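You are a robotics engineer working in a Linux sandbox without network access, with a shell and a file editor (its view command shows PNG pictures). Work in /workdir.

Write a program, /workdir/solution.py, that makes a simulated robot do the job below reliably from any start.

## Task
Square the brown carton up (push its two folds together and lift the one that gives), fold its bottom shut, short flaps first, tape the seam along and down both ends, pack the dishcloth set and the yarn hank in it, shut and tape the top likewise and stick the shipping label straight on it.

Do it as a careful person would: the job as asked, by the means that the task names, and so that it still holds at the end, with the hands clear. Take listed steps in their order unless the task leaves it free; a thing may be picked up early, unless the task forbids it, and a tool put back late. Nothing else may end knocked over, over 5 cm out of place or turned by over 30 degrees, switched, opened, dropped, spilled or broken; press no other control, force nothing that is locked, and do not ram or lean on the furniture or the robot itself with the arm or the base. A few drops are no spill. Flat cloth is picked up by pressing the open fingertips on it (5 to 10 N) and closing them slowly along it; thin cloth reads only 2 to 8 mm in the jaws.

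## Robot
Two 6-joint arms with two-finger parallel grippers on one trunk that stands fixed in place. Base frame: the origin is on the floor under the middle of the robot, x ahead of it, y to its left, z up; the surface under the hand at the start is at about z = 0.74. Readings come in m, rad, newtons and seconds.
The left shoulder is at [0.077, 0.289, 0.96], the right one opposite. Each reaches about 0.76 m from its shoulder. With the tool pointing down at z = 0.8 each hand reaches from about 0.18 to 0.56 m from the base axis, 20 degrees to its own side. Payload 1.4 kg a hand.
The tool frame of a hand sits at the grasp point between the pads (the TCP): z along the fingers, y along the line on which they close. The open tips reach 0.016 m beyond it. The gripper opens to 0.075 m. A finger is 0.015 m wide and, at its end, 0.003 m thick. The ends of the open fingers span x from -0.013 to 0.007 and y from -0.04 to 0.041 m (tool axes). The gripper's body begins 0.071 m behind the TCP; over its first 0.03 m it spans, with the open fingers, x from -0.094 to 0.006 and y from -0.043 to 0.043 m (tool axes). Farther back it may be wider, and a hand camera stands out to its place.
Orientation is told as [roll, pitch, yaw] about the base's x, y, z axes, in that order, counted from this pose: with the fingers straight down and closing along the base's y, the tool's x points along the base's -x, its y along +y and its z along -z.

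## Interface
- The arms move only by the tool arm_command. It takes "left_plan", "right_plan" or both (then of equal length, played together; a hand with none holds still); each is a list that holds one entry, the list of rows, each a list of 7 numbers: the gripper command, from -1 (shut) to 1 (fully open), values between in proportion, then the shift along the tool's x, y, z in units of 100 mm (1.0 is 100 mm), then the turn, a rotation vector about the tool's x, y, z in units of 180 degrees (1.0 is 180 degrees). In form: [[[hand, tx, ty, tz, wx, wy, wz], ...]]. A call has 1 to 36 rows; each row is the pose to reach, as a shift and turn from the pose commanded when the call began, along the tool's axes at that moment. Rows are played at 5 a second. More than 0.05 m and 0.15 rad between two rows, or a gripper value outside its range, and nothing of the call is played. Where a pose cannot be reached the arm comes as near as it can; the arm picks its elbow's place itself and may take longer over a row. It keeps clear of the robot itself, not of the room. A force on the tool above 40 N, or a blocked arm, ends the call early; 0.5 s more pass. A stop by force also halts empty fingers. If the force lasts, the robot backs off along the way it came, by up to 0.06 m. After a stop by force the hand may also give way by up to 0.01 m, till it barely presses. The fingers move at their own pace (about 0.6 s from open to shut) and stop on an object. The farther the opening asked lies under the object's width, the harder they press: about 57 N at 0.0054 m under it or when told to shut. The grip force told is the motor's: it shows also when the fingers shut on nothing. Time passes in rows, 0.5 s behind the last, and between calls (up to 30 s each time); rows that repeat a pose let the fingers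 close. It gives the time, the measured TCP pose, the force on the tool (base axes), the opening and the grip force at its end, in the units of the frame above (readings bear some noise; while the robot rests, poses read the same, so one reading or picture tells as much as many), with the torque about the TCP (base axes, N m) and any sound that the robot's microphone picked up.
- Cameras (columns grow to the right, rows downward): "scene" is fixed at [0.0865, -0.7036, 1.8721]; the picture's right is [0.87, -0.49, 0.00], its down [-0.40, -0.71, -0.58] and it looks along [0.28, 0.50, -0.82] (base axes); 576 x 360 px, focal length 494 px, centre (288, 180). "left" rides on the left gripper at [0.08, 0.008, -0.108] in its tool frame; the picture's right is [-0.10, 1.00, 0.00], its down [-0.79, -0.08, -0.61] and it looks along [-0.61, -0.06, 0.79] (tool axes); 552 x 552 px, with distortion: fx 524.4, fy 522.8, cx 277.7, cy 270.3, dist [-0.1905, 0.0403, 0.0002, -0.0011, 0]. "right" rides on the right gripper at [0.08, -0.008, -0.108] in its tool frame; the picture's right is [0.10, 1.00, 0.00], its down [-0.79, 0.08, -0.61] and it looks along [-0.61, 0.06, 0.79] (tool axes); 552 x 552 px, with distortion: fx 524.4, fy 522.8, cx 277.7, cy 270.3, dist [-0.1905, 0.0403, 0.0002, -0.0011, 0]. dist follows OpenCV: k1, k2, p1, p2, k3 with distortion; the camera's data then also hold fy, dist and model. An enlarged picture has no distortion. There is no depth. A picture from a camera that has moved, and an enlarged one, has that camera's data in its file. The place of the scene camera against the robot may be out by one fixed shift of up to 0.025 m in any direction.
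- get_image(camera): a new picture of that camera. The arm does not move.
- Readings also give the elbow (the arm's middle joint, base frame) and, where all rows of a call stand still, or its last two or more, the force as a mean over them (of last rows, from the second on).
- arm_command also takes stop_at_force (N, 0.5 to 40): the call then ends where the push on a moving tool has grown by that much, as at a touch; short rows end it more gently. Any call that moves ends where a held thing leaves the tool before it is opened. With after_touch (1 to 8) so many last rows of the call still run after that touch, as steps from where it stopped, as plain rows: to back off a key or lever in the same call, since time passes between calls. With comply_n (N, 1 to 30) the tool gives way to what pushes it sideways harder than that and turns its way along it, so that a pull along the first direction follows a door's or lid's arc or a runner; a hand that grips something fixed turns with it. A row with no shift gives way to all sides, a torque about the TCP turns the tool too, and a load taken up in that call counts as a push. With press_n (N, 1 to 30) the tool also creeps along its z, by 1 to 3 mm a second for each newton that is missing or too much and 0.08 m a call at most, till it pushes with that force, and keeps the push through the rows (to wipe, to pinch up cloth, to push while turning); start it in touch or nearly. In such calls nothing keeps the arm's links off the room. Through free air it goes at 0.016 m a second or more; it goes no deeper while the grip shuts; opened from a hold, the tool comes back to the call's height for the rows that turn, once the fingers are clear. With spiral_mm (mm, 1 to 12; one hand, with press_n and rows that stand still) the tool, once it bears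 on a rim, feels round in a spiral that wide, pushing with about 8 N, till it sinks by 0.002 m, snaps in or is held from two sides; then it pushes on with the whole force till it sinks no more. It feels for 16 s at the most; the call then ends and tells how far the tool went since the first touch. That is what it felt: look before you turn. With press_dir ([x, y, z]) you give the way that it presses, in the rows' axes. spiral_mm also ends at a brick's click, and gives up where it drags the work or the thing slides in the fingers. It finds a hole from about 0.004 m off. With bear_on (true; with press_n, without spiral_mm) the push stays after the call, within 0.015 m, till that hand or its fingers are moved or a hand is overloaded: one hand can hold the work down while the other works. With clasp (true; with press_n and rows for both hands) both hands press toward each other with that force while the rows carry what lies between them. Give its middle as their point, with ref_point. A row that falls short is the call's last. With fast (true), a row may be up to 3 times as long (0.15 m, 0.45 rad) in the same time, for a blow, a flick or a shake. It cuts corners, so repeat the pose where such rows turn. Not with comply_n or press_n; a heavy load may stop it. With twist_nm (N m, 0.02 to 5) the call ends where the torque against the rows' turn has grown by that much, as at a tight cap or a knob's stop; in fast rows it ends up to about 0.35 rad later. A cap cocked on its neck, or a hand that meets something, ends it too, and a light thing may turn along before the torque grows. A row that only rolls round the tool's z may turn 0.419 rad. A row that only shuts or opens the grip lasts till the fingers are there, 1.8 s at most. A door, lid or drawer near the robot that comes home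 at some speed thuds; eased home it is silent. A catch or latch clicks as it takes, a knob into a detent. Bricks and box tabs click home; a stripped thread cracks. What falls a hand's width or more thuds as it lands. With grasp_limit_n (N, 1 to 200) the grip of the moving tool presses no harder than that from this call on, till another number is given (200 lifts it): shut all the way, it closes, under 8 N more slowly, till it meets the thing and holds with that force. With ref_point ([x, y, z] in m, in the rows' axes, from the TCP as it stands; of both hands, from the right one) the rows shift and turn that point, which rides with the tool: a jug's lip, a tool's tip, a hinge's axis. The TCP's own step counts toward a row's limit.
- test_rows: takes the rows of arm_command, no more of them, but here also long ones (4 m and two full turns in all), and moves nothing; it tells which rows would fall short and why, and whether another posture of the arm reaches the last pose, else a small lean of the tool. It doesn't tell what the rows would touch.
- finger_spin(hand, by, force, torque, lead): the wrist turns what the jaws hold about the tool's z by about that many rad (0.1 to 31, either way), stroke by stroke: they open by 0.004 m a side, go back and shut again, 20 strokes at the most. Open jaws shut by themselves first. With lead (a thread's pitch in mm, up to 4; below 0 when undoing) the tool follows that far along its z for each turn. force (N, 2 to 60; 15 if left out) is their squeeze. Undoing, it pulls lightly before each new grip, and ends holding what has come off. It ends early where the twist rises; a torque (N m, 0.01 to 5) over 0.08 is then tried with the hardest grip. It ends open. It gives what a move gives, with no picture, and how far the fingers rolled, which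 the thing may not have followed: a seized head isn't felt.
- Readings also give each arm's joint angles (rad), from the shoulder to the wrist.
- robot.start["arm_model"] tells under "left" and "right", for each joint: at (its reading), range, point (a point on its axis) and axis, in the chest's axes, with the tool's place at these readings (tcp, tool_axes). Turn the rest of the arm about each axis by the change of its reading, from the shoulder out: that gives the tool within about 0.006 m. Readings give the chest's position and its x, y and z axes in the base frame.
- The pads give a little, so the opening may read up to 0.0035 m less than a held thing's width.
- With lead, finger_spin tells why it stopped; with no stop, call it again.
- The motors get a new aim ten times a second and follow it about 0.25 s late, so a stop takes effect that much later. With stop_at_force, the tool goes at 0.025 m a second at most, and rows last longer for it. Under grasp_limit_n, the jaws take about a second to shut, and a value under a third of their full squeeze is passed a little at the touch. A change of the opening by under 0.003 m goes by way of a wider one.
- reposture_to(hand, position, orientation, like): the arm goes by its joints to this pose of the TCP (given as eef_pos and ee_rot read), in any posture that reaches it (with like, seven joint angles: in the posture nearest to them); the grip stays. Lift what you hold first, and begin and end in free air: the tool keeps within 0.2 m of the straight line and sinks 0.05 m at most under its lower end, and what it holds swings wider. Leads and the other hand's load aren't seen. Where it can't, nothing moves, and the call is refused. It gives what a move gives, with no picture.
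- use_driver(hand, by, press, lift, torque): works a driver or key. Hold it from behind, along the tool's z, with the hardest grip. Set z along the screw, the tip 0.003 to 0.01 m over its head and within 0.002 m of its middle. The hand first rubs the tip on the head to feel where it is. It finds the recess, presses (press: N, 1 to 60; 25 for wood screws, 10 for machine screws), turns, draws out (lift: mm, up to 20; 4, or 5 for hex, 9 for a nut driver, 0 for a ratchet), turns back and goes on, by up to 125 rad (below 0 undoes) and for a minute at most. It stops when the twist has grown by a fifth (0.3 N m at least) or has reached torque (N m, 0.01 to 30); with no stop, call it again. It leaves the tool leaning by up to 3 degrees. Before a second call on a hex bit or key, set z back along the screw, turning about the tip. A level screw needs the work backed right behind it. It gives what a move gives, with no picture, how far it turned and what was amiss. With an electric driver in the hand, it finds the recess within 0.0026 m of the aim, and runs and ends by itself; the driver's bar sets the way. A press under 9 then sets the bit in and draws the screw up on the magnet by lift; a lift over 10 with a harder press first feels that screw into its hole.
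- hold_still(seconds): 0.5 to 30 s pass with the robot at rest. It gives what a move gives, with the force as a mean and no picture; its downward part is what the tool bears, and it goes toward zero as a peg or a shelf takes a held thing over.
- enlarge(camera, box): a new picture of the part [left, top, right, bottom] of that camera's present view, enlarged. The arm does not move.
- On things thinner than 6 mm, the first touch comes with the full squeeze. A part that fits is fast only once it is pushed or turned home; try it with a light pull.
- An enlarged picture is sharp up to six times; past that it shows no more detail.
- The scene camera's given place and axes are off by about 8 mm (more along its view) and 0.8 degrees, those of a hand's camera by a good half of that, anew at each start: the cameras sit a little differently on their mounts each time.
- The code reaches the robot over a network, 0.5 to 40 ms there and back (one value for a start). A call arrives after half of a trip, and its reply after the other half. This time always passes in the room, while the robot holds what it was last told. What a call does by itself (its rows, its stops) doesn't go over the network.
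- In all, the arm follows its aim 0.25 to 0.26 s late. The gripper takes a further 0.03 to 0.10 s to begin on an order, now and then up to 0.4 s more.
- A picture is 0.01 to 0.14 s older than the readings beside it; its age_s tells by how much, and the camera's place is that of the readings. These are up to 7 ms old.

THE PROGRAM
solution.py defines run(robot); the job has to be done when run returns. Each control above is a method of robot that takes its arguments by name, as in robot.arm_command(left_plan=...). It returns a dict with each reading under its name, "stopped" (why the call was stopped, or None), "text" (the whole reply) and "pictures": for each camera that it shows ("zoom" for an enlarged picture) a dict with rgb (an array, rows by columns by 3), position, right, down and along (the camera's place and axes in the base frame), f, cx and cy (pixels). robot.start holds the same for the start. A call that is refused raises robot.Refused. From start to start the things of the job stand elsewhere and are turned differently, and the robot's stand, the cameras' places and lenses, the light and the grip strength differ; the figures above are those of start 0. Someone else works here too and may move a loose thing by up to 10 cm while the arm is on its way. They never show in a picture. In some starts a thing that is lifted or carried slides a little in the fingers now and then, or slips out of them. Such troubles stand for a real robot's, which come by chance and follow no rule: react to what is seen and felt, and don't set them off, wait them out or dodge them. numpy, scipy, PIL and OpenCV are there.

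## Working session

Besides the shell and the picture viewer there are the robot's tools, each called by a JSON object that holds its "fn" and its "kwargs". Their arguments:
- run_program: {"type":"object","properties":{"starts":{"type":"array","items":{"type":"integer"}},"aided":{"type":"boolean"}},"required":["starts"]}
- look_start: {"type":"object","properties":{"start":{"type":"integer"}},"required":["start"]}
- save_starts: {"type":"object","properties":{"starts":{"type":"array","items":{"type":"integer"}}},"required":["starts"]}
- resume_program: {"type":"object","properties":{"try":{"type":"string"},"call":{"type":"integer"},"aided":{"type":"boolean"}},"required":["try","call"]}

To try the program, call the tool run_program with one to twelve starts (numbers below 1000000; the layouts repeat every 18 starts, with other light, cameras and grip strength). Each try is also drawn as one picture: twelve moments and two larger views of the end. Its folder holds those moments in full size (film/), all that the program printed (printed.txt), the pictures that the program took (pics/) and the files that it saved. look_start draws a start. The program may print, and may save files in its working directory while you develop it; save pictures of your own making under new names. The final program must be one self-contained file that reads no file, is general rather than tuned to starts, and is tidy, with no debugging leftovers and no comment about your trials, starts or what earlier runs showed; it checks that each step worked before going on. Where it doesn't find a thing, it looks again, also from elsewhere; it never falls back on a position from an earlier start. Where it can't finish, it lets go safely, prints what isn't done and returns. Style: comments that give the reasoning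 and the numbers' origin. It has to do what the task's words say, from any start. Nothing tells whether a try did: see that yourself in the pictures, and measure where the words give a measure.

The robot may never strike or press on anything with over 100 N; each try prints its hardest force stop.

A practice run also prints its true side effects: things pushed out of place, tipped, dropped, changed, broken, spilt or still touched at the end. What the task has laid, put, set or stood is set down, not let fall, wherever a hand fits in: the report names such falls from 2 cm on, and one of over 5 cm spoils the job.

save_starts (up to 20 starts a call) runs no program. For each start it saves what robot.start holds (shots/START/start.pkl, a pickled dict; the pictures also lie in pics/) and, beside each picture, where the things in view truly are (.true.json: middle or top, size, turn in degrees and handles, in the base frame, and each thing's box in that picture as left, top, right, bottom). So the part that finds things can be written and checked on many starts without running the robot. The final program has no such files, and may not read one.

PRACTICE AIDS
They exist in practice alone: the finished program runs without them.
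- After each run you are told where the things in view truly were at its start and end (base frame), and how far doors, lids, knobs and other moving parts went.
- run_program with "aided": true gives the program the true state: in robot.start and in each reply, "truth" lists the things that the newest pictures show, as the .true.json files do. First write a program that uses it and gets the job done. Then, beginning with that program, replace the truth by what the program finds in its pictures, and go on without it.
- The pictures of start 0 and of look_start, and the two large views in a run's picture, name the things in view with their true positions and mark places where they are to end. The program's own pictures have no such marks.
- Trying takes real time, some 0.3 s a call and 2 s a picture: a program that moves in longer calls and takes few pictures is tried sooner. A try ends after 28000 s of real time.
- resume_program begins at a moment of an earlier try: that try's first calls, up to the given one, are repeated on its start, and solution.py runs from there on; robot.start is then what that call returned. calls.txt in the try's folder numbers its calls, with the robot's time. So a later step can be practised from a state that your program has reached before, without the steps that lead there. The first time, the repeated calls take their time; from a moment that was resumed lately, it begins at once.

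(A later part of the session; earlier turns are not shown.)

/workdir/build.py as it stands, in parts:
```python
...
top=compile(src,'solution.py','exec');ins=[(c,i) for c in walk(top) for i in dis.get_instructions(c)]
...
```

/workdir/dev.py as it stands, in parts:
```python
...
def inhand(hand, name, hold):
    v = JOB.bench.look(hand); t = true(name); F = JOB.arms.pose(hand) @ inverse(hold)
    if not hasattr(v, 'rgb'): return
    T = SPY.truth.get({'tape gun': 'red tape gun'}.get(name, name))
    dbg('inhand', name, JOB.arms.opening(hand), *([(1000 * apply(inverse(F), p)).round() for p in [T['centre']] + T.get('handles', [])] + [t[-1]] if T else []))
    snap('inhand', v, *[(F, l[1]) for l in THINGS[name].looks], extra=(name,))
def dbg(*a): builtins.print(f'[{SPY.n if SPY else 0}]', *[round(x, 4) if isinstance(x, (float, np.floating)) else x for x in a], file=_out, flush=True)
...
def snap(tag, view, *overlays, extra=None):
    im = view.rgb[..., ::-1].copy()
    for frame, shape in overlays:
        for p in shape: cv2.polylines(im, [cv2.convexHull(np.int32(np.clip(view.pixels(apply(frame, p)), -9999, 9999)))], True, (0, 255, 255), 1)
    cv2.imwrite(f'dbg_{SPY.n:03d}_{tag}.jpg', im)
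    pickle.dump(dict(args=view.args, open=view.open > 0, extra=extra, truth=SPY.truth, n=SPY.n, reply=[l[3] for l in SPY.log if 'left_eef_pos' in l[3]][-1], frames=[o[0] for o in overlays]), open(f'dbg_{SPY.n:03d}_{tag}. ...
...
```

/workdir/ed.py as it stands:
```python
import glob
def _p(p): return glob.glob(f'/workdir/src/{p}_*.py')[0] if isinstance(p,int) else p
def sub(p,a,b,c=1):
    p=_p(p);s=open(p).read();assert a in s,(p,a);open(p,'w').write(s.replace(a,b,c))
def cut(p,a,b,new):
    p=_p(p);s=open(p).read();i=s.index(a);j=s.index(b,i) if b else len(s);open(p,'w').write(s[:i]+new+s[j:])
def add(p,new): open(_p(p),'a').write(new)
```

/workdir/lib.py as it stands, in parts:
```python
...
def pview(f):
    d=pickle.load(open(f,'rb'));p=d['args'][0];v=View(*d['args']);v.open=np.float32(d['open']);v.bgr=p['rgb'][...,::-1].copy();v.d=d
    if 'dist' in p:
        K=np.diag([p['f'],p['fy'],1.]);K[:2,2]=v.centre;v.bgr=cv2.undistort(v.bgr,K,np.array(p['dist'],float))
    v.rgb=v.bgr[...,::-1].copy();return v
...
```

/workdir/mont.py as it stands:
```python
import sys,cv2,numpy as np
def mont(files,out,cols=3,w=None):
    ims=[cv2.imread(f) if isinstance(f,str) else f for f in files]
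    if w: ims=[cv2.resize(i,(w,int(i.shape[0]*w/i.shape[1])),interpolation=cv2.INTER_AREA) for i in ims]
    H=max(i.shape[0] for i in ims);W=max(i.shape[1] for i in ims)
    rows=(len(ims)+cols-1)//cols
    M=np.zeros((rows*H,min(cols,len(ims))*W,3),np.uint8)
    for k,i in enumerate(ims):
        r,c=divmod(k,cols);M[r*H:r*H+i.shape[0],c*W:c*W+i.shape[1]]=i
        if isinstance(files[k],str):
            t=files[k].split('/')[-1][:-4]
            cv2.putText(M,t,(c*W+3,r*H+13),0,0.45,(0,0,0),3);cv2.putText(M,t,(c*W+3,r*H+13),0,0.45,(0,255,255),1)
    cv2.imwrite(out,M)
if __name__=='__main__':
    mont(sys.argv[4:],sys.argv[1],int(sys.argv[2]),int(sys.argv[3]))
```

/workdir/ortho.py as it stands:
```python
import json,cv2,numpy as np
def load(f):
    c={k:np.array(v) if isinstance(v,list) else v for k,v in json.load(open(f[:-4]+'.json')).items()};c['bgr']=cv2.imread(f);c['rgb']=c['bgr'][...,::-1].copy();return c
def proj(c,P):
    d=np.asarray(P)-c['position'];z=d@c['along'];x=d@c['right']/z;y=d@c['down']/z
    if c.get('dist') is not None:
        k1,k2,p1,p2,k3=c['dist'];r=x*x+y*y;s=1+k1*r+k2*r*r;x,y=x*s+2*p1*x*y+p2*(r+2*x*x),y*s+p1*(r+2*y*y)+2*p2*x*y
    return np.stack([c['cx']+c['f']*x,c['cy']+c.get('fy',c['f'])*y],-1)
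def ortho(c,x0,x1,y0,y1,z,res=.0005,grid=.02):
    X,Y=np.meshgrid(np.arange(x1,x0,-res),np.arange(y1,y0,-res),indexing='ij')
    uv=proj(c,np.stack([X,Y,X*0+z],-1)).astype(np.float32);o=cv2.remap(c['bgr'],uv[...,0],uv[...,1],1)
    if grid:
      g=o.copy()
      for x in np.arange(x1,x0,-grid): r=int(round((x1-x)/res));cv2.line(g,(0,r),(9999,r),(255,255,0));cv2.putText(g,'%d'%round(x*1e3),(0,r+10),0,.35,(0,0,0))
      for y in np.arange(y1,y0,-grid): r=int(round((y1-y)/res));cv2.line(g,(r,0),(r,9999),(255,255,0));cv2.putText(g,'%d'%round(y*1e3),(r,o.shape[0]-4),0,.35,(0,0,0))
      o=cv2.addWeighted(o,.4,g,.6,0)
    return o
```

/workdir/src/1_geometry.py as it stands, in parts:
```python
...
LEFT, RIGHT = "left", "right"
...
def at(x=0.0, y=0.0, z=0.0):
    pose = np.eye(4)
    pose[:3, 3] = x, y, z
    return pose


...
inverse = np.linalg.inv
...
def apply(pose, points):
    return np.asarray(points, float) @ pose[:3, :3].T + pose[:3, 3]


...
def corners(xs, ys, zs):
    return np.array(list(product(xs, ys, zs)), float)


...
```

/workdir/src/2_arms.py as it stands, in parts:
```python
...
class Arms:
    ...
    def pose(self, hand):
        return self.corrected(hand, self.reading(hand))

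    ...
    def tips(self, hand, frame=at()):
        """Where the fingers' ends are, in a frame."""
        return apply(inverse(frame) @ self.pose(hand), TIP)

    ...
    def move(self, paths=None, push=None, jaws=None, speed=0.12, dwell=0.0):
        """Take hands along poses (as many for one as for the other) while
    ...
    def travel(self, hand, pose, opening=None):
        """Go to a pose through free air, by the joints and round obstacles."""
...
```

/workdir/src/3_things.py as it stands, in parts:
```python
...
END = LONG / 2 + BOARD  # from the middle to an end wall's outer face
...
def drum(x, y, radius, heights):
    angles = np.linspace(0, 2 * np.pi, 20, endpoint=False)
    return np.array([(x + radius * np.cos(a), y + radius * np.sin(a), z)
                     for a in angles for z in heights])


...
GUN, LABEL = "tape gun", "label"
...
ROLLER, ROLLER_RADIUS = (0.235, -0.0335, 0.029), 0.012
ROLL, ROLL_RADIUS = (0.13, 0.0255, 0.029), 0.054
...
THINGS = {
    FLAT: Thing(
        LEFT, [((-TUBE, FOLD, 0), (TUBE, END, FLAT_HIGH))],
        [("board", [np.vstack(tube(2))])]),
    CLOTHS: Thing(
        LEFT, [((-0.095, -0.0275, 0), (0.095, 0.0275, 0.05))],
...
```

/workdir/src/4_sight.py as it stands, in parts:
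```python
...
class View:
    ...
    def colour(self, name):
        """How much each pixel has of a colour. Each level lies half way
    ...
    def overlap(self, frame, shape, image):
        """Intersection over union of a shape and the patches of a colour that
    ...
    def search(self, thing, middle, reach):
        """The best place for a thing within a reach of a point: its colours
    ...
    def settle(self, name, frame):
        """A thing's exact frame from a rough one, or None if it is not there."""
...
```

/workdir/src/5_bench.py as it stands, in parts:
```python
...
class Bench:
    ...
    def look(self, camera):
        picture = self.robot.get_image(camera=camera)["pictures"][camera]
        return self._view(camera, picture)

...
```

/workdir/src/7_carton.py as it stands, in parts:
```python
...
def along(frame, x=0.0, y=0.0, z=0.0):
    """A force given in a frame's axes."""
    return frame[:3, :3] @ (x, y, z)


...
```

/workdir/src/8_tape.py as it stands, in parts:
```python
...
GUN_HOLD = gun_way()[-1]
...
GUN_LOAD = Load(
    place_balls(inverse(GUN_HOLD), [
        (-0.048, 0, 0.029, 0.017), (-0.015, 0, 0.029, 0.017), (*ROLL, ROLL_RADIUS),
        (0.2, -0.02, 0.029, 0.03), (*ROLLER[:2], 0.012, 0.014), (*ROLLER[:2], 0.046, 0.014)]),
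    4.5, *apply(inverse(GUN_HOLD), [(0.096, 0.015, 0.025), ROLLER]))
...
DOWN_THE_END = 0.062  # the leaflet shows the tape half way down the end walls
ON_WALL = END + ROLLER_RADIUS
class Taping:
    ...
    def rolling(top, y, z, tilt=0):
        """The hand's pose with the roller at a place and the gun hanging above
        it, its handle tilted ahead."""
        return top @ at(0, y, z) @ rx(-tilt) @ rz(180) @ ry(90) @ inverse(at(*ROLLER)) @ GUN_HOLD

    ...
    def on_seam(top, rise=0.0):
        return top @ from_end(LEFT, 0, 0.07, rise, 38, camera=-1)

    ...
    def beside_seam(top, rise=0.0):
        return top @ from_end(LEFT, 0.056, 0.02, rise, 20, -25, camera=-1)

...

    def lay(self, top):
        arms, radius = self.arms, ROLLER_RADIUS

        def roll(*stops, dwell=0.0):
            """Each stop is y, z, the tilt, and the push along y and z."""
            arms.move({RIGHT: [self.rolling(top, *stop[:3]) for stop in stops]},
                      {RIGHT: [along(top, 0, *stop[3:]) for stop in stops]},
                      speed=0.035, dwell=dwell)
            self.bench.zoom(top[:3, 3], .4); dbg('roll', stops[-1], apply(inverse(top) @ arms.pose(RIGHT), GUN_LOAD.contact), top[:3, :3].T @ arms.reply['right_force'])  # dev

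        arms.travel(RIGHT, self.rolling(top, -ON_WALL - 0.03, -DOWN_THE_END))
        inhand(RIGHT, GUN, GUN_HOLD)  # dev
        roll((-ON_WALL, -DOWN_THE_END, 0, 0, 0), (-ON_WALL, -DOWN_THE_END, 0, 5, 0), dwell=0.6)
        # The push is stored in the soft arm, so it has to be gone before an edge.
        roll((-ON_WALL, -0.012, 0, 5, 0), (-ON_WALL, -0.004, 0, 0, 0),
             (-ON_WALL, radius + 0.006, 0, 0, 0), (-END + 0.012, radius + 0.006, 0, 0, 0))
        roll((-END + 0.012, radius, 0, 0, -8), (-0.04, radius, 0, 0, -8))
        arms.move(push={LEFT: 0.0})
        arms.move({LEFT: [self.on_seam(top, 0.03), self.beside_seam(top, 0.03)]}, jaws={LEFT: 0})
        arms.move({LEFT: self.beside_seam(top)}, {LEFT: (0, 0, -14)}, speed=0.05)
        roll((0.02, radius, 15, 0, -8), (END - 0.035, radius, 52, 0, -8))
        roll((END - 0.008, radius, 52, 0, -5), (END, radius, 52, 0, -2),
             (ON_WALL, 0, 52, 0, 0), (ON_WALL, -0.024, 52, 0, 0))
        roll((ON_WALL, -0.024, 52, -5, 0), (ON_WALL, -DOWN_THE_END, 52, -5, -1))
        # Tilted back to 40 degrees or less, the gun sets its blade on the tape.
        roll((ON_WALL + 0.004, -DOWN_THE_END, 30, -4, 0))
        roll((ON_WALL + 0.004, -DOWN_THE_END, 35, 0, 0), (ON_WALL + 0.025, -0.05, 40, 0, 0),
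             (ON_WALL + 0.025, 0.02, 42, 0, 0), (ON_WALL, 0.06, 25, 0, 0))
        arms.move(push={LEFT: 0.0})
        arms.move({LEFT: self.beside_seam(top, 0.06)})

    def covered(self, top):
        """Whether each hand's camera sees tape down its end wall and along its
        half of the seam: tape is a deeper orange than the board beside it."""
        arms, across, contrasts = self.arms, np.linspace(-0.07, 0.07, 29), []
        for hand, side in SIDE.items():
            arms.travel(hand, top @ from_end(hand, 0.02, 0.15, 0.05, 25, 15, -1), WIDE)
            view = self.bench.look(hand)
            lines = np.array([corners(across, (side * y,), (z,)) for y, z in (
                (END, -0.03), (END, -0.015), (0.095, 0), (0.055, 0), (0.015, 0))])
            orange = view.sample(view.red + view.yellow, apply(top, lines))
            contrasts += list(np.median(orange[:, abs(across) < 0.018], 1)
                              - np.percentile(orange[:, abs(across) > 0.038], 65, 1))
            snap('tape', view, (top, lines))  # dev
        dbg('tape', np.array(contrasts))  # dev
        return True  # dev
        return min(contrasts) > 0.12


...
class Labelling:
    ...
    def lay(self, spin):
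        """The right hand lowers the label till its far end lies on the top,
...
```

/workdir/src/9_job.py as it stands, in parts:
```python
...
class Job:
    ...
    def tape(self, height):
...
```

```bash
cd /workdir && cat > /tmp/e.py <<'E'
from ed import *
cut(8,"    def lay(self, top):\n        arms, radius","    def covered",'''    def lay(self, top):
        arms, radius = self.arms, ROLLER_RADIUS

        def roll(*stops, dwell=0.0):
            """Each stop is y, z, the tilt, and the push along y and z. The left
            hand pushes against it, so that the carton stands still."""
            arms.move({RIGHT: [self.rolling(top, *stop[:3]) for stop in stops]},
                      {RIGHT: [along(top, 0, *stop[3:]) for stop in stops],
                       LEFT: [along(top, 0, -0.6 * stop[3], -15) for stop in stops]},
                      speed=0.035, dwell=dwell)
            dbg('roll', stops[-1][1:], apply(inverse(top) @ arms.pose(RIGHT), GUN_LOAD.contact), top[:3, :3].T @ arms.reply['right_force'], arms.tips(LEFT, top))  # dev

        arms.travel(RIGHT, self.rolling(top, -ON_WALL - 0.03, 0.03))
        inhand(RIGHT, GUN, GUN_HOLD); snap('gun', self.bench.look(LEFT), (arms.pose(RIGHT) @ inverse(GUN_HOLD), [drum(*ROLLER[:2], ROLLER_RADIUS, (0.004, 0.054)), drum(*ROLL[:2], ROLL_RADIUS, (0.005, 0.053))]), (top, [corners((0,), (-END, END), (0,))]))  # dev
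        arms.move({RIGHT: self.rolling(top, -ON_WALL - 0.02, -DOWN_THE_END)})
        roll((-ON_WALL, -DOWN_THE_END, 0, 0, 0), (-ON_WALL, -DOWN_THE_END, 0, 6, 0), dwell=0.6)
        # The push is stored in the soft arm, so it has to be gone before an edge.
        roll((-ON_WALL, -0.016, 0, 6, 0), (-ON_WALL, -0.008, 0, 0, 0),
             (-ON_WALL, radius + 0.003, 0, 0, 0), (-END + 0.008, radius + 0.003, 0, 0, 0))
        roll((-END + 0.008, radius, 0, 0, -9), (-0.04, radius, 0, 0, -9))
        arms.move(push={LEFT: 0.0})
        arms.move({LEFT: [self.on_seam(top, 0.03), self.beside_seam(top, 0.03)]}, jaws={LEFT: 0})
        arms.move({LEFT: self.beside_seam(top)}, {LEFT: (0, 0, -15)}, speed=0.05)
        roll((0.02, radius, 15, 0, -9), (END - 0.035, radius, 54, 0, -9))
        roll((END - 0.008, radius, 54, 0, -6), (END, radius, 54, 0, -2),
             (ON_WALL, 0, 54, 0, 0), (ON_WALL, -0.02, 54, -2, 0))
        roll((ON_WALL, -0.02, 54, -9, 0), (ON_WALL, -DOWN_THE_END, 54, -9, -1))
        # Tilted back to 40 degrees or less, the gun sets its blade on the tape.
        arms.heard = ""
        for tilt in (30, 22):
            roll((ON_WALL + 0.004, -DOWN_THE_END, tilt, -6, 0))
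            if "snap" in arms.heard:
                break
        roll((ON_WALL + 0.004, -DOWN_THE_END, 35, 0, 0), (ON_WALL + 0.02, -0.055, 38, 0, 0))
        arms.move(push={LEFT: 0.0})
        arms.move({RIGHT: [self.rolling(top @ at(x), *stop) for x, *stop in (  # round the left arm
            (-0.02, ON_WALL + 0.025, -0.05, 40), (-0.045, ON_WALL + 0.025, 0.02, 38),
            (-0.05, ON_WALL, 0.07, 25))]}, speed=0.08)
        arms.move({LEFT: self.beside_seam(top, 0.06)})

''')
E
python3 /tmp/e.py && python3 build.py 8 runs/064_start22/ck7 && grep "== STEP 7" runs/064_start22/out.txt
```

```text
UNKNOWN lastindex _play 480
UNKNOWN cost calibration 1025
[271] == STEP 7 taping the bottom t 541.5 cpu 36
```

{"fn": "resume_program", "kwargs": {"try": "064_start22", "call": 271, "aided": true}}

```text
start 22: the program ran to its end; ended at 678 s after 64 calls; force stops 1, the hardest at 40 N; side effects: none; picture: runs/065_start22/film.png
truly, at the start (base frame, m): brown carton middle [0.463, 0.165, 0.742], turned -90.0 degrees; dishcloth set middle [0.412, 0.483, 0.765], turned -130.0 degrees; yarn hank middle [0.565, 0.487, 0.766], turned -111.0 degrees; shipping label middle [0.588, -0.26, 0.815], turned -90.0 degrees; brown carton back bottom flap middle [0.374, 0.015, 0.751], turned to 0.0 degrees (shut 90.0, open 0.0); brown carton back wall middle [0.463, 0.015, 0.751], turned to 178.0 degrees (shut 90.0, open 0.0); brown carton front bottom flap middle [0.374, 0.165, 0.742], turned to 0.0 degrees (shut 90.0, open 0.0); brown carton left bottom flap middle [0.378, 0.2, 0.748], turned to 0.0 degrees (shut 90.0, open 0.0); brown carton left wall middle [0.463, 0.2, 0.748], turned to 2.0 degrees (shut 90.0, open 0.0); brown carton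 back top flap middle [0.552, 0.015, 0.751], turned to 0.0 degrees (shut 90.0, open 0.0); red tape gun middle [0.397, -0.284, 0.769], turned -80.0 degrees; brown carton front top flap middle [0.552, 0.165, 0.742], turned to 0.0 degrees (shut 90.0, open 0.0); brown carton left top flap middle [0.548, 0.2, 0.748], turned to 0.0 degrees (shut 90.0, open 0.0)
truly, at the end (base frame, m): brown carton middle [0.337, 0.136, 0.866], turned 6.0 degrees; dishcloth set middle [0.374, 0.495, 0.765], turned -119.0 degrees; yarn hank middle [0.359, 0.632, 0.766], turned -150.0 degrees; shipping label middle [0.588, -0.26, 0.815], turned -90.0 degrees; brown carton left bottom flap middle [0.256, 0.205, 0.915], turned to 87.1 degrees (shut 90.0, open 0.0); brown carton left wall middle [0.218, 0.201, 0.866], turned to 89.9 degrees (shut 90.0, open 0.0); brown carton front bottom flap middle [0.334, 0.166, 0.941], turned to 51.6 degrees (shut 90.0, open 0.0); brown carton back bottom flap middle [0.325, 0.259, 0.941], turned to 51.1 degrees (shut 90.0, open 0.0); brown carton back wall middle [0.322, 0.289, 0.866], turned to 90.1 degrees (shut 90.0, open 0.0); brown carton left top flap middle [0.219, 0.201, 0.782], turned to 0.9 degrees (shut 90.0, open 0.0); brown carton right bottom flap middle [0.403, 0.22, 0.915], turned to 87.1 degrees (shut 90.0, open 0.0); brown carton front top flap middle [0.337, 0.136, 0.778], turned to 0.2 degrees (shut 90.0, open 0.0); brown carton right wall middle [0.441, 0.224, 0.866], turned to 89.9 degrees (shut 90.0, open 0.0); brown carton right top flap middle [0.441, 0.224, 0.782], turned to 0.0 degrees (shut 90.0, open 0.0)
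truly, parts that move: brown carton back bottom flap turns from 90 (shut) to 0 (open) degrees: 0 at the start, 0 to 90.3 on the way, 51.1 at the end; brown carton back wall turns from 90 (shut) to 0 (open) degrees: 178 at the start, 45 to 178 on the way, 90.1 at the end; brown carton front bottom flap turns from 90 (shut) to 0 (open) degrees: 0 at the start, 0 to 90.3 on the way, 51.6 at the end; brown carton left bottom flap turns from 90 (shut) to 0 (open) degrees: 0 at the start, 0 to 119.3 on the way, 87.1 at the end; brown carton left wall turns from 90 (shut) to 0 (open) degrees: 2 at the start, 2 to 135 on the way, 89.9 at the end; brown carton back top flap turns from 90 (shut) to 0 (open) degrees: 0 at the start, -0.1 to 2.7 on the way, 1.2 at the end; brown carton front top flap turns from 90 (shut) to 0 (open) degrees: 0 at the start, -0.8 to 2.6 on the way, 0.2 at the end; brown carton left top flap turns from 90 (shut) to 0 (open) degrees: 0 at the start, 0 to 4.8 on the way, 0.9 at the end
Setback: the robot is in its own way
```

```bash
cd /workdir && cut -c1-190 runs/065_start22/out.txt | sed 's/attempt:[0-9]*>//' | head -48; rm -f v/a.png; python3 mont.py v/a.png 2 552 runs/065_start22/dbg*_gun.jpg
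```

```text
[271] == STEP 7 taping the bottom t 541.5 cpu 1
[273] confirm 0.97 seen 0.92
[274] hold [-0.     0.067  0.037] T mid(.434,.009,.866,57.4) fw[.392,-0.056,.866]-33 t90 wall 90 b[87,88,56,56] t[1,0,1,1]
[275] hold [-0.     0.068  0.013] T mid(.433,.009,.866,57.2) fw[.392,-0.057,.866]-33 t90 wall 90 b[90,90,90,88] t[1,0,1,1]
[276] hold [-0.002  0.067  0.008] T mid(.433,.009,.866,57.2) fw[.392,-0.056,.866]-33 t90 wall 90 b[90,90,90,90] t[1,0,1,1]
[276]  choose _best_way:1348 r [0.167, (0.036, 0.001, -1.2)] spare 0.79 gap 0.020 carton 0.1s
[279] find tape gun hand (0.358, -0.205, -80.1) ('T', [0.359, -0.194, 0.769], -80.2, 0, '')
[280] !! tape:2220>take_gun:1840>take:1378>_run:406 stopped stopped in row 9 (right hand): the force on the tool passed its limit at 40 N (the readings are from after the stop);
[281] reach tape gun [-0.002 -0.001  0.003]
[282] take tape gun 0.022 (0.358, -0.205, -80.1) ('T', [0.354, -0.196, 0.769], -80.2, 2, '')
[283] inhand tape gun 0.022 [82. 20. 27.] [-12.   3.  28.] 
[288] inhand tape gun 0.022 [82. 14. 30.] [-12.  -4.  33.] 
[291] roll (-0.062, 0, 6, 0) [-0.004 -0.067 -0.068] [ 1.485 -3.885 -3.8  ] [-0.006  0.044  0.035]
[292] roll (0.015, 0, 0, 0) [-0.004 -0.099  0.009] [ 1.132 -2.7   -2.7  ] [-0.006  0.044  0.036]
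[293] roll (0.012, 0, 0, -9) [-0.037 -0.04  -0.045] [ 1.668 -2.034 -2.   ] [-0.006  0.044  0.036]
[298] roll (0.012, 54, 0, -9) [-0.017  0.037  0.027] [  1.558 -11.277   5.5  ] [ 0.059 -0.01   0.043]
[299] roll (-0.02, 54, -2, 0) [-0.011  0.114 -0.019] [-0.028  1.029 -2.8  ] [ 0.059 -0.007  0.04 ]
[300] roll (-0.062, 54, -9, -1) [-0.049  0.061 -0.044] [ 0.415  0.478 -2.6  ] [0.053 0.013 0.029]
[301] roll (-0.062, 30, -6, 0) [-0.027  0.067 -0.054] [ 0.52   0.889 -5.3  ] [0.054 0.009 0.03 ]
[302] roll (-0.062, 22, -6, 0) [-0.022  0.065 -0.055] [-0.153  0.258 -5.9  ] [0.054 0.009 0.03 ]
[303] roll (-0.055, 38, 0, 0) [-0.007  0.144 -0.059] [ 0.27  -0.653 -3.9  ] [ 0.057 -0.006  0.036]
[306]  choose put_gun_back:1852 r [0.0, 0.0] spare 0.75 gap 0.021 carton 0.1s
[309] inhand tape gun 0.022 [84. 19. 24.] [-9.  2. 32.] 
[314] carton (0.295, 0.218, 88.0) [] iou 0.970 T mid(.292,.216,.866,87.9) fw[.289,.138,.866]-2 t90 wall 90 b[87,87,51,51] t[1,0,0,1]
[315] == STEP 8 checking the bottom's tape t 648.3 cpu 8
[315] WARN choose carry:1688 l [15.0, -18.0, -1.0] spare 0.02 gap -0.007 beam 0.8s
[315] WARN choose carry:1688 r [15.0, 60.0, 1.0] spare -0.13 gap 0.006 robot 0.4s
[315] WARN route ttempt:2089>check_tape:2226>turn:2204>bring:2199>carry:1693>travel:563 left beam -0.0073 ends -0.0073 37 3.798
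[316] !! 89>check_tape:2226>turn:2204>bring:2199>carry:1693>travel:564>_run:406 left hand out of reach row 22 (row 22: joint 4 at its end (1 is at the shoulder); short by 0.009 m and 0.035 r
[317] !! tape:2226>turn:2204>bring:2199>carry:1693>travel:564>_run:415>_run:406 left hand out of reach row 12 (row 12: the arm would meet the robot's body; short by 0.007 m and 0.017 rad)
[318] !! >turn:2204>bring:2199>carry:1693>travel:564>_run:415>_run:415>_run:406 left hand out of reach row 1 (row 1: the arm would meet the robot's body; short by 0.025 m and 0.087 rad)
[319] !! 4>bring:2199>carry:1693>travel:564>_run:415>_run:415>_run:415>_run:406 left hand out of reach row 1 (row 1: the arm would meet the robot's body; short by 0.023 m and 0.07 rad)
[320] !! 199>carry:1693>travel:564>_run:415>_run:415>_run:415>_run:415>_run:406 left hand out of reach row 1 (row 1: the arm would meet the robot's body; short by 0.023 m and 0.07 rad)
[321] !! :1693>travel:564>_run:415>_run:415>_run:415>_run:415>_run:415>_run:406 left hand out of reach row 1 (row 1: the arm would meet the robot's body; short by 0.021 m and 0.07 rad)
[322] !! vel:564>_run:415>_run:415>_run:415>_run:415>_run:415>_run:415>_run:406 left hand out of reach row 1 (row 1: the arm would meet the robot's body; short by 0.022 m and 0.07 rad)
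[322] SETBACK check_tape:2226>turn:2204>bring:2199>carry:1693>travel:564 the robot is in its own way T mid(.3,.219,.867,90.5) fw[.301,.142,.867]1 t90 wall 90 b[88,88,61,51] t[1,0,0,1]
[325] !! let_go:2103>back_off:429>_run:406 left hand out of reach row 1 (row 1: the arm would meet the robot's body; short by 0.016 m and 0.105 rad)
[327] !! let_go:2103>back_off:434>_run:406 left hand out of reach row 8 (row 8: the arm would meet the robot's body; short by 0.007 m and 0.0 rad)
[328] REFUSED reposture_to :1180>carton_view:1156>stand_back:1100>park:578>travel:557>_anchor:500 it found no way there; nothing moved
[329] !! ton:1180>carton_view:1156>stand_back:1100>park:578>travel:564>_run:406 left hand out of reach row 1 (row 1: the arm would meet the robot's body; short by 0.019 m and 0.105 rad)
[330] !! carton_view:1156>stand_back:1100>park:578>travel:564>_run:415>_run:406 left hand out of reach row 1 (row 1: the arm would meet the robot's body; short by 0.018 m and 0.087 rad)
[331] !! ew:1156>stand_back:1100>park:578>travel:564>_run:415>_run:415>_run:406 left hand out of reach row 1 (row 1: the arm would meet the robot's body; short by 0.018 m and 0.087 rad)
[332] !! tand_back:1100>park:578>travel:564>_run:415>_run:415>_run:415>_run:406 left hand out of reach row 1 (row 1: the arm would meet the robot's body; short by 0.016 m and 0.087 rad)
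[333] !! :1100>park:578>travel:564>_run:415>_run:415>_run:415>_run:415>_run:406 left hand out of reach row 1 (row 1: the arm would meet the robot's body; short by 0.017 m and 0.087 rad)
[334] !! k:578>travel:564>_run:415>_run:415>_run:415>_run:415>_run:415>_run:406 left hand out of reach row 1 (row 1: the arm would meet the robot's body; short by 0.015 m and 0.087 rad)
[335] !! vel:564>_run:415>_run:415>_run:415>_run:415>_run:415>_run:415>_run:406 left hand out of reach row 1 (row 1: the arm would meet the robot's body; short by 0.017 m and 0.087 rad)
[335] == FAILED Setback('the robot is in its own way') T mid(.326,.214,.866,95.9) fw[.333,.137,.866]6 t90 wall 90 b[87,87,52,51] t[1,0,0,1] 
```

View /workdir/runs/065_start22/film.png

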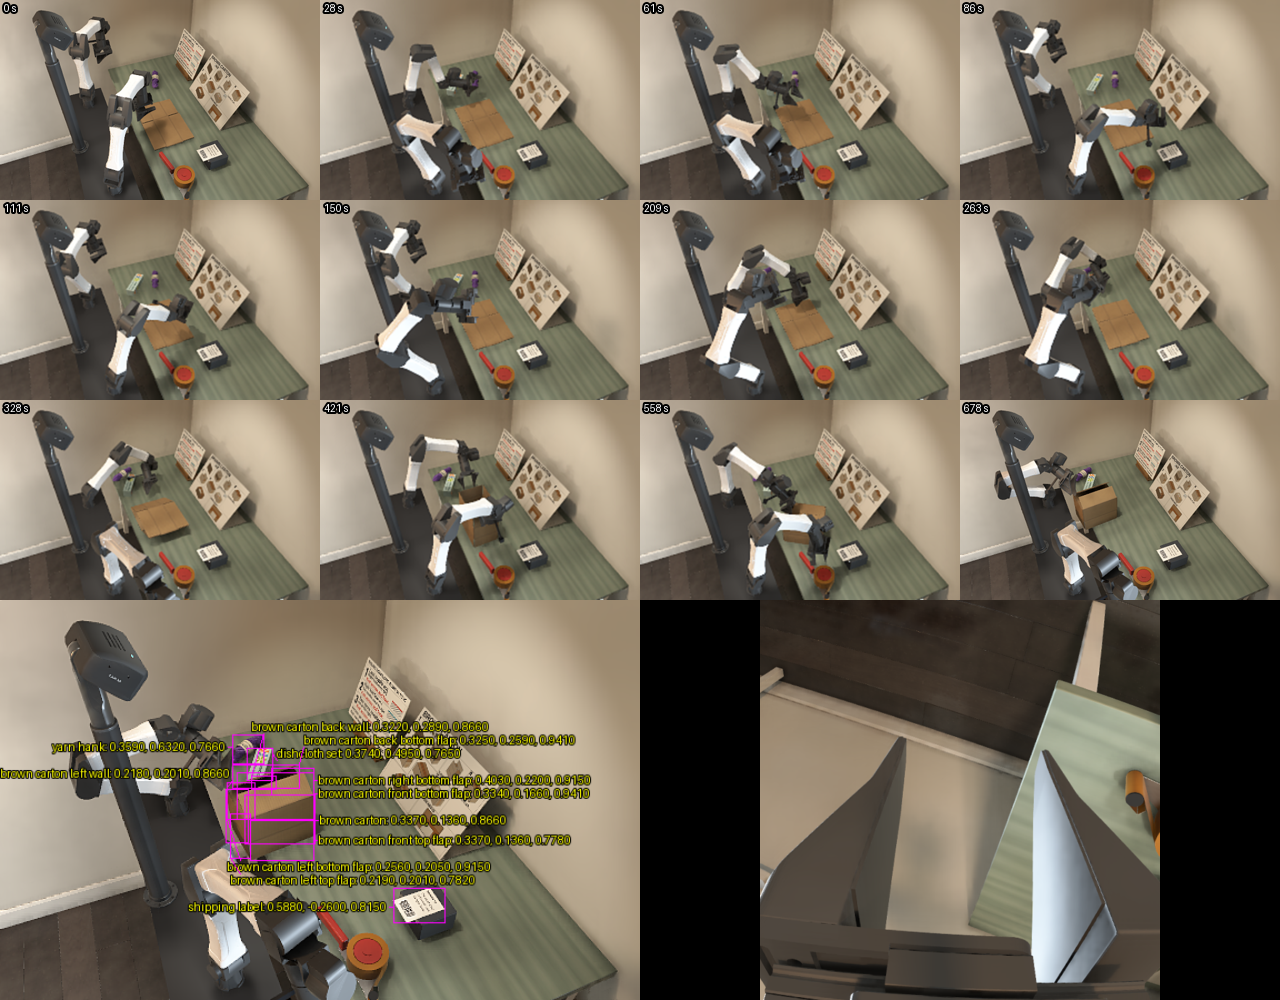

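View /workdir/v/a.png

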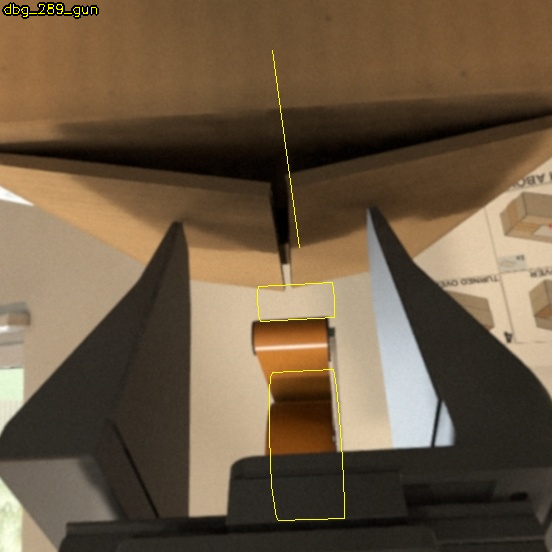

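```bash
cd /workdir && python3 - <<'E'
import pickle,numpy as np
L=pickle.load(open('runs/065_start22/log.pkl','rb'))
for n,name,w,r in L:
    if 276<=n<=293: print(n,name[:5],np.round(r.get('left_eef_pos',0),3),r.get('left_force'),[(t['name'][13:],t['centre'],t.get('tilt')) for t in r.get('truth') or [] if t['name'] in('brown carton','brown carton right wall')])
E
```

```text
276 arm_c [0.365 0.047 0.931] [-4.7, 3.6, 20.6] [('', [0.396, -0.057, 0.866], 90), ('right wall', [0.531, -0.053, 0.866], None)]
277 arm_c [0.365 0.045 0.931] [-3.8, 3.6, 21.2] [('', [0.396, -0.057, 0.866], 90), ('right wall', [0.532, -0.053, 0.866], None)]
278 arm_c [0.365 0.045 0.931] [-5.0, 3.5, 21.1] [('', [0.396, -0.057, 0.866], 90), ('right wall', [0.532, -0.053, 0.866], None)]
279 get_i 0 None [('', [0.396, -0.057, 0.866], 90), ('right wall', [0.532, -0.053, 0.866], None)]
280 arm_c [0.376 0.037 0.947] [-2.1, -0.2, 3.5] [('', [0.405, -0.064, 0.866], 90), ('right wall', [0.541, -0.059, 0.866], None)]
281 arm_c [0.376 0.037 0.947] [-1.6, 0.5, 4.1] [('', [0.405, -0.064, 0.866], 90), ('right wall', [0.541, -0.059, 0.866], None)]
282 arm_c [0.376 0.037 0.947] [-0.5, 1.3, 3.3] [('', [0.405, -0.064, 0.866], 90), ('right wall', [0.541, -0.059, 0.866], None)]
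283 get_i 0 None [('', [0.405, -0.064, 0.866], 90), ('right wall', [0.541, -0.059, 0.866], None)]
284 arm_c [0.376 0.037 0.947] [-1.4, 1.7, 3.7] [('', [0.405, -0.064, 0.866], 90), ('right wall', [0.541, -0.059, 0.866], None)]
285 repos [0.376 0.037 0.947] [-0.9, 0.8, 3.6] [('', [0.405, -0.064, 0.866], 90), ('right wall', [0.541, -0.059, 0.866], None)]
286 arm_c [0.375 0.037 0.948] [-1.5, 0.8, 4.4] [('', [0.405, -0.064, 0.866], 90), ('right wall', [0.541, -0.059, 0.866], None)]
287 arm_c [0.375 0.037 0.948] [-0.4, 0.7, 4.1] [('', [0.405, -0.064, 0.866], 90), ('right wall', [0.541, -0.059, 0.866], None)]
288 get_i 0 None [('', [0.405, -0.064, 0.866], 90), ('right wall', [0.541, -0.059, 0.866], None)]
289 get_i 0 None [('', [0.405, -0.064, 0.866], 90), ('right wall', [0.541, -0.059, 0.866], None)]
290 arm_c [0.375 0.037 0.948] [-0.7, 0.5, 4.2] [('', [0.405, -0.064, 0.866], 90), ('right wall', [0.541, -0.059, 0.866], None)]
291 arm_c [0.384 0.031 0.959] [-0.8, -0.1, 2.6] [('', [0.348, -0.028, 0.866], 90), ('right wall', [0.483, -0.015, 0.866], None)]
292 arm_c [0.382 0.032 0.958] [0.6, -0.1, 3.5] [('', [0.337, -0.022, 0.866], 90), ('right wall', [0.472, -0.01, 0.866], None)]
293 arm_c [0.382 0.032 0.958] [1.4, -0.1, 3.5] [('', [0.326, -0.015, 0.866], 90), ('right wall', [0.461, -0.007, 0.866], None)]
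```

```bash
cd /workdir && cat > /tmp/mv.py <<'E'
import pickle,numpy as np,glob,sys
for f in sorted(sum([glob.glob(f'runs/{p}*/log.pkl') for p in sys.argv[1:]],[])):
    L=pickle.load(open(f,'rb'));last={};H=None
    for n,name,w,r in L:
        H0=H
        if 'left_eef_pos' in r: H=np.array([r['left_eef_pos'],r['right_eef_pos']])
        for t in r.get('truth') or []:
            k=t['name']
            if k.startswith('brown carton '): continue
            c=np.array(t['centre'])
            if k in last and H0 is not None and np.linalg.norm(c-last[k][0])>.015:
                d=min(np.linalg.norm(H0-last[k][0],axis=1).min(),np.linalg.norm(H-c,axis=1).min())
                if (d>.1 and k!='brown carton') or (k=='brown carton' and 'travel' in w): print(f[5:16],n,last[k][1],k,last[k][0],c,round(d,2),w[-45:])
            last[k]=c,n
E
python3 /tmp/mv.py 06 | head -20; cat > m3.py <<'E'
from lib import *
import re
F=[]
for d in sorted(glob.glob('runs/06[345]*')):
    for l in open(d+'/out.txt'):
        m=re.match(r'\[(\d+)\] find tape gun hand \(.*\) \(.T., \[(.*?)\]',l)
        if m: F.append((f'{d}/dbg_{int(m[1]):03d}_find_tape.pkl',eval(m[2])));break
V=[(pview(f),t) for f,t in F]
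for x1,hx,hz in ((.06,.13,.055),(.07,.13,.055),(.07,.135,.055),(.07,.13,.058),(.065,.135,.057)):
    THINGS[GUN].looks=[("red", [corners((-0.06,x1), (-0.011, 0.011), (0.015, 0.043))]),("red", [drum(hx,ROLL[1], 0.036, (hz,))])]
    R=[]
    for v,t in V:
        f=v.settle(GUN,v.d['frames'][0]);R.append([*(1000*(inverse(v.d['frames'][0])@f)[:2,3]),*(1000*apply(inverse(f),t)[:2]),100*v.overlap(f,[l[1][0] for l in THINGS[GUN].looks],v.colour('red'))])
    print(x1,hx,hz,np.mean(R,0).round(1),np.std(R,0).round(1))
mont('v/a.png',3,400,[f.replace('pkl','jpg') for f,t in F[-3:]])
E
rm -f v/a.png; python3 m3.py
```

```text
061_start0/ 380 379 dishcloth set [0.366 0.055 0.772] [ 0.39  -0.057  0.772] 0.13 turn:1960>carry:1599>_run:386
061_start0/ 380 379 yarn hank [0.452 0.05  0.773] [0.442 0.011 0.773] 0.13 turn:1960>carry:1599>_run:386
061_start0/ 430 429 dishcloth set [ 0.392 -0.058  0.772] [ 0.383 -0.013  0.778] 0.13 turn:1960>carry:1599>_run:386
061_start0/ 430 429 yarn hank [0.445 0.01  0.773] [ 0.469 -0.02   0.779] 0.13 turn:1960>carry:1599>_run:386
062_start1/ 149 148 dishcloth set [0.448 0.239 0.765] [0.447 0.267 0.765] 0.1 ush_folds_together:1550>squeeze:1539>_run:387
062_start1/ 157 156 dishcloth set [0.448 0.288 0.765] [0.452 0.314 0.765] 0.12 are_up:2015>push_folds_together:1557>_run:387
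062_start1/ 169 168 dishcloth set [0.457 0.293 0.775] [0.448 0.306 0.774] 0.11 ush_folds_together:1551>squeeze:1539>_run:387
062_start1/ 170 169 dishcloth set [0.448 0.306 0.774] [0.451 0.326 0.773] 0.13 ush_folds_together:1554>squeeze:1539>_run:387
062_start1/ 176 175 dishcloth set [0.455 0.358 0.773] [0.456 0.386 0.769] 0.13 are_up:2015>push_folds_together:1557>_run:387
062_start2/ 102 101 dishcloth set [0.302 0.361 0.765] [0.356 0.384 0.765] 0.12 46>take:1332>line_up:1317>travel:526>_run:387
062_start7/ 156 155 yarn hank [0.485 0.312 0.766] [0.491 0.336 0.766] 0.11 are_up:2015>push_folds_together:1557>_run:387
062_start7/ 171 170 yarn hank [0.498 0.325 0.766] [0.501 0.341 0.766] 0.14 ush_folds_together:1554>squeeze:1539>_run:387
062_start7/ 176 175 yarn hank [0.505 0.362 0.766] [0.508 0.382 0.766] 0.13 are_up:2015>push_folds_together:1557>_run:387
062_start7/ 196 195 dishcloth set [0.492 0.478 0.765] [0.489 0.494 0.765] 0.18 are_up:2015>push_folds_together:1557>_run:387
062_start7/ 196 195 yarn hank [0.506 0.401 0.767] [0.51  0.433 0.766] 0.13 are_up:2015>push_folds_together:1557>_run:387
062_start7/ 216 215 dishcloth set [0.488 0.502 0.765] [0.488 0.526 0.765] 0.17 are_up:2015>push_folds_together:1557>_run:387
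062_start7/ 216 215 yarn hank [0.509 0.444 0.767] [0.512 0.473 0.768] 0.12 are_up:2015>push_folds_together:1557>_run:387
062_start7/ 236 235 dishcloth set [0.487 0.537 0.765] [0.488 0.572 0.765] 0.15 are_up:2015>push_folds_together:1557>_run:387
062_start7/ 262 261 dishcloth set [0.488 0.575 0.765] [0.482 0.602 0.765] 0.16 are_up:2015>push_folds_together:1557>_run:387
062_start7/ 262 261 yarn hank [0.491 0.519 0.768] [0.486 0.547 0.766] 0.1 are_up:2015>push_folds_together:1557>_run:387
0.06 0.13 0.055 [ 0.  -0.  -7.3  1.7 86.1] [0.1 0.  4.3 2.4 7.1]
0.07 0.13 0.055 [-7.4  0.   0.   1.6 92.8] [2.3 0.4 5.1 2.5 2.8]
0.07 0.135 0.055 [-7.4  0.   0.   1.6 87.7] [2.3 0.4 5.1 2.5 6.6]
0.07 0.13 0.058 [-7.4  0.   0.   1.6 92.9] [2.3 0.4 5.1 2.5 2.8]
0.065 0.135 0.057 [-4.3  0.  -3.   1.7 88.5] [1.  0.4 4.8 2.5 7. ][ WARN:0@8.210] global loadsave.cpp:275 findDecoder imread_('a'): can't open/read file: check file path/integrity
[ WARN:0@8.210] global loadsave.cpp:275 findDecoder imread_('p'): can't open/read file: check file path/integrity
[ WARN:0@8.210] global loadsave.cpp:275 findDecoder imread_('n'): can't open/read file: check file path/integrity
[ WARN:0@8.210] global loadsave.cpp:275 findDecoder imread_('g'): can't open/read file: check file path/integrity
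Traceback (most recent call last):
  File "/workdir/m3.py", line 15, in <module>
    mont('v/a.png',3,400,[f.replace('pkl','jpg') for f,t in F[-3:]])
    ~~~~^^^^^^^^^^^^^^^^^^^^^^^^^^^^^^^^^^^^^^^^^^^^^^^^^^^^^^^^^^^^
  File "/workdir/mont.py", line 4, in mont
    if w: ims=[cv2.resize(i,(w,int(i.shape[0]*w/i.shape[1])),interpolation=cv2.INTER_AREA) for i in ims]
                                   ^^^^^^^
AttributeError: 'NoneType' object has no attribute 'shape'
```

View /workdir/v/a.png

```text
The path /workdir/v/a.png does not exist. Please provide a valid path.
```

```bash
cd /workdir && python3 /tmp/mv.py 06 | grep -E "travel|take" | cut -c1-150| head; head -3 mont.py; grep -h -B1 -A3 "arm was blocked" runs/064_start22/out.txt runs/064_start35/out.txt| grep -v SETBACK | cut -c1-150 | head -14;  grep -h " sq " runs/064_start22/out.txt | head -14
```

```text
062_start2/ 102 101 dishcloth set [0.302 0.361 0.765] [0.356 0.384 0.765] 0.12 46>take:1332>line_up:1317>travel:526>_run:387
063_start17 493 492 dishcloth set [0.362 0.011 0.772] [ 0.377 -0.004  0.772] 0.21 2010>label:2155>stick:1946>take:1387>_run:406
063_start17 493 492 yarn hank [0.447 0.022 0.773] [0.461 0.014 0.773] 0.2 2010>label:2155>stick:1946>take:1387>_run:406
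import sys,cv2,numpy as np
def mont(files,out,cols=3,w=None):
    ims=[cv2.imread(f) if isinstance(f,str) else f for f in files]
[151] sq 22 19 [0.002 0.113 0.002] [-0.019 -0.261  0.04 ] 17.2 -17.3  2 b
[152] !! mpt:2081>square_up:2172>push_folds_together:1623>squeeze:1610>_run:406 stopped stopped in row 6 (right hand): the arm was blocked; the comman
[159] carton (0.438, 0.176, -1.4) [] iou 0.975 T mid(.436,.1,.748,-1.3) wall 3 b[0,0,0,0] t[0,0,0,0]
[161] find carton scene (0.439, 0.18, -1.4) T mid(.436,.1,.748,-1.3) wall 3 b[0,0,0,0] t[0,0,0,0]
[161]  choose slide:1549 l [15.0] spare 1.11 gap 0.040 robot 0.0s
--
[148] sq 22 19 [0.001 0.111 0.002] [-0.013 -0.256  0.045] 16.5 -16.4  17 
[149] !! mpt:2081>square_up:2172>push_folds_together:1623>squeeze:1610>_run:406 stopped stopped in row 6 (right hand): the arm was blocked; the comman
[156] carton (0.414, 0.167, 0.8) [] iou 0.981 T mid(.416,.089,.747,1.0) wall 2 b[0,0,0,0] t[0,0,0,0]
[158] find carton scene (0.414, 0.168, 0.9) T mid(.416,.089,.747,1.0) wall 2 b[0,0,0,0] t[0,0,0,0]
[158]  choose _stop_left_fold:1584 l [15.0, 50.0] spare 0.67 gap 0.020 dishcloth set 0.0s
[149] sq 2 6 [-0.005  0.113  0.003] [-0.004 -0.264  0.005] 4.5 -7.4  2 b
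[150] sq 8 14 [-0.004  0.112  0.002] [-0.009 -0.265  0.008] 11.1 -12.4  2 b
[151] sq 22 19 [0.002 0.113 0.002] [-0.019 -0.261  0.04 ] 17.2 -17.3  2 b
[178] sq 2 6 [-0.003  0.11   0.004] [-0.003 -0.266  0.005] 4.1 -6.4  2 b
[179] sq 8 14 [-0.003  0.111  0.003] [-0.005 -0.266  0.013] 12.1 -12.3  5 b
[180] sq 22 19 [-0.002  0.11   0.003] [-0.01  -0.259  0.048] 18.7 -15.4  19 
[181] sq 22 28 [-0.003  0.11   0.002] [-0.011 -0.257  0.059] 26.7 -25.8  23 
[182] sq 30 14 [-0.003  0.111  0.003] [-0.009 -0.249  0.07 ] 11.0 -12.9  28 
[183] sq 40 9 [-0.003  0.111  0.003] [-0.004 -0.234  0.093] 7.1 -9.2  38 
[184] sq 55 6 [-0.003  0.111  0.003] [-0.003 -0.206  0.122] 4.0 -7.7  54 
[185] sq 75 4 [-0.002  0.111  0.003] [-0.001 -0.151  0.148] 5.2 -5.4  78 
[186] sq 75 3 [-0.002  0.111  0.004] [-0.001 -0.151  0.148] 1.8 -4.4  78 
```

```bash
cd /workdir && python3 - <<'E'
import glob,re,numpy as np
R=[]
for f in sorted(glob.glob('runs/06[34]*/out.txt')):
    for l in open(f):
        m=re.search(r'sq (\d+) (\d+) \[(.*?)\] \[(.*?)\] \S+ \S+ +(\d+)',l)
        if not m: continue
        d=1000*np.linalg.norm(np.fromstring(m[3],sep=' ')-np.fromstring(m[4],sep=' '))
        if m[1]=='2': d0=d; R.append([f[14:-8]])
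        elif int(m[1])<=30: R[-1].append(f'{d0-d:.0f}/{m[5]}')
print('; '.join(' '.join(r) for r in R))
E
grep -h "was blocked" runs/064_start22/calls.txt | head -2; python3 - <<'E'
import pickle
L=pickle.load(open('/workdir/runs/064_start22/log.pkl','rb'))
print([l[3]['stopped'] for l in L if l[0]==152])
E
```

```text
10 -0/2 5/21 6/24 11/29; 11 1/2 2/2 194/2 116/2; 11; 11; 13 -0/2 -0/2 -3/2 -0/2; 13 -2/2 3/18 3/22 8/27; 14 -1/2 4/20 4/21 10/27; 16 1/2 7/21 7/24 11/29; 17 -1/2 3/18 3/20 7/26; 9 -1/2 5/21; 9 1/10 7/25 10/31 16/35; 19 1/6 6/23 8/25 11/30; 20 -0/2 6/22 7/25 11/30; 22 -0/2 0/2; 22 -1/5 4/19 5/23 10/28; 23 -2/2 2/18 1/20 9/28; 27 -0/2 4/21 4/24 11/30; 29 1/2 7/21 6/22 11/28; 30 -1/2 5/21 4/24 9/29; 31 -2/2 4/20 5/25 10/29; 32 -0/2 6/21 5/22 11/29; 33 -1/2 3/20 2/22 9/27; 35 -0/2 2/17; 35 -1/5 3/21 3/24 10/29
['stopped in row 6 (right hand): the arm was blocked; the commanded pose is now the measured one']
```

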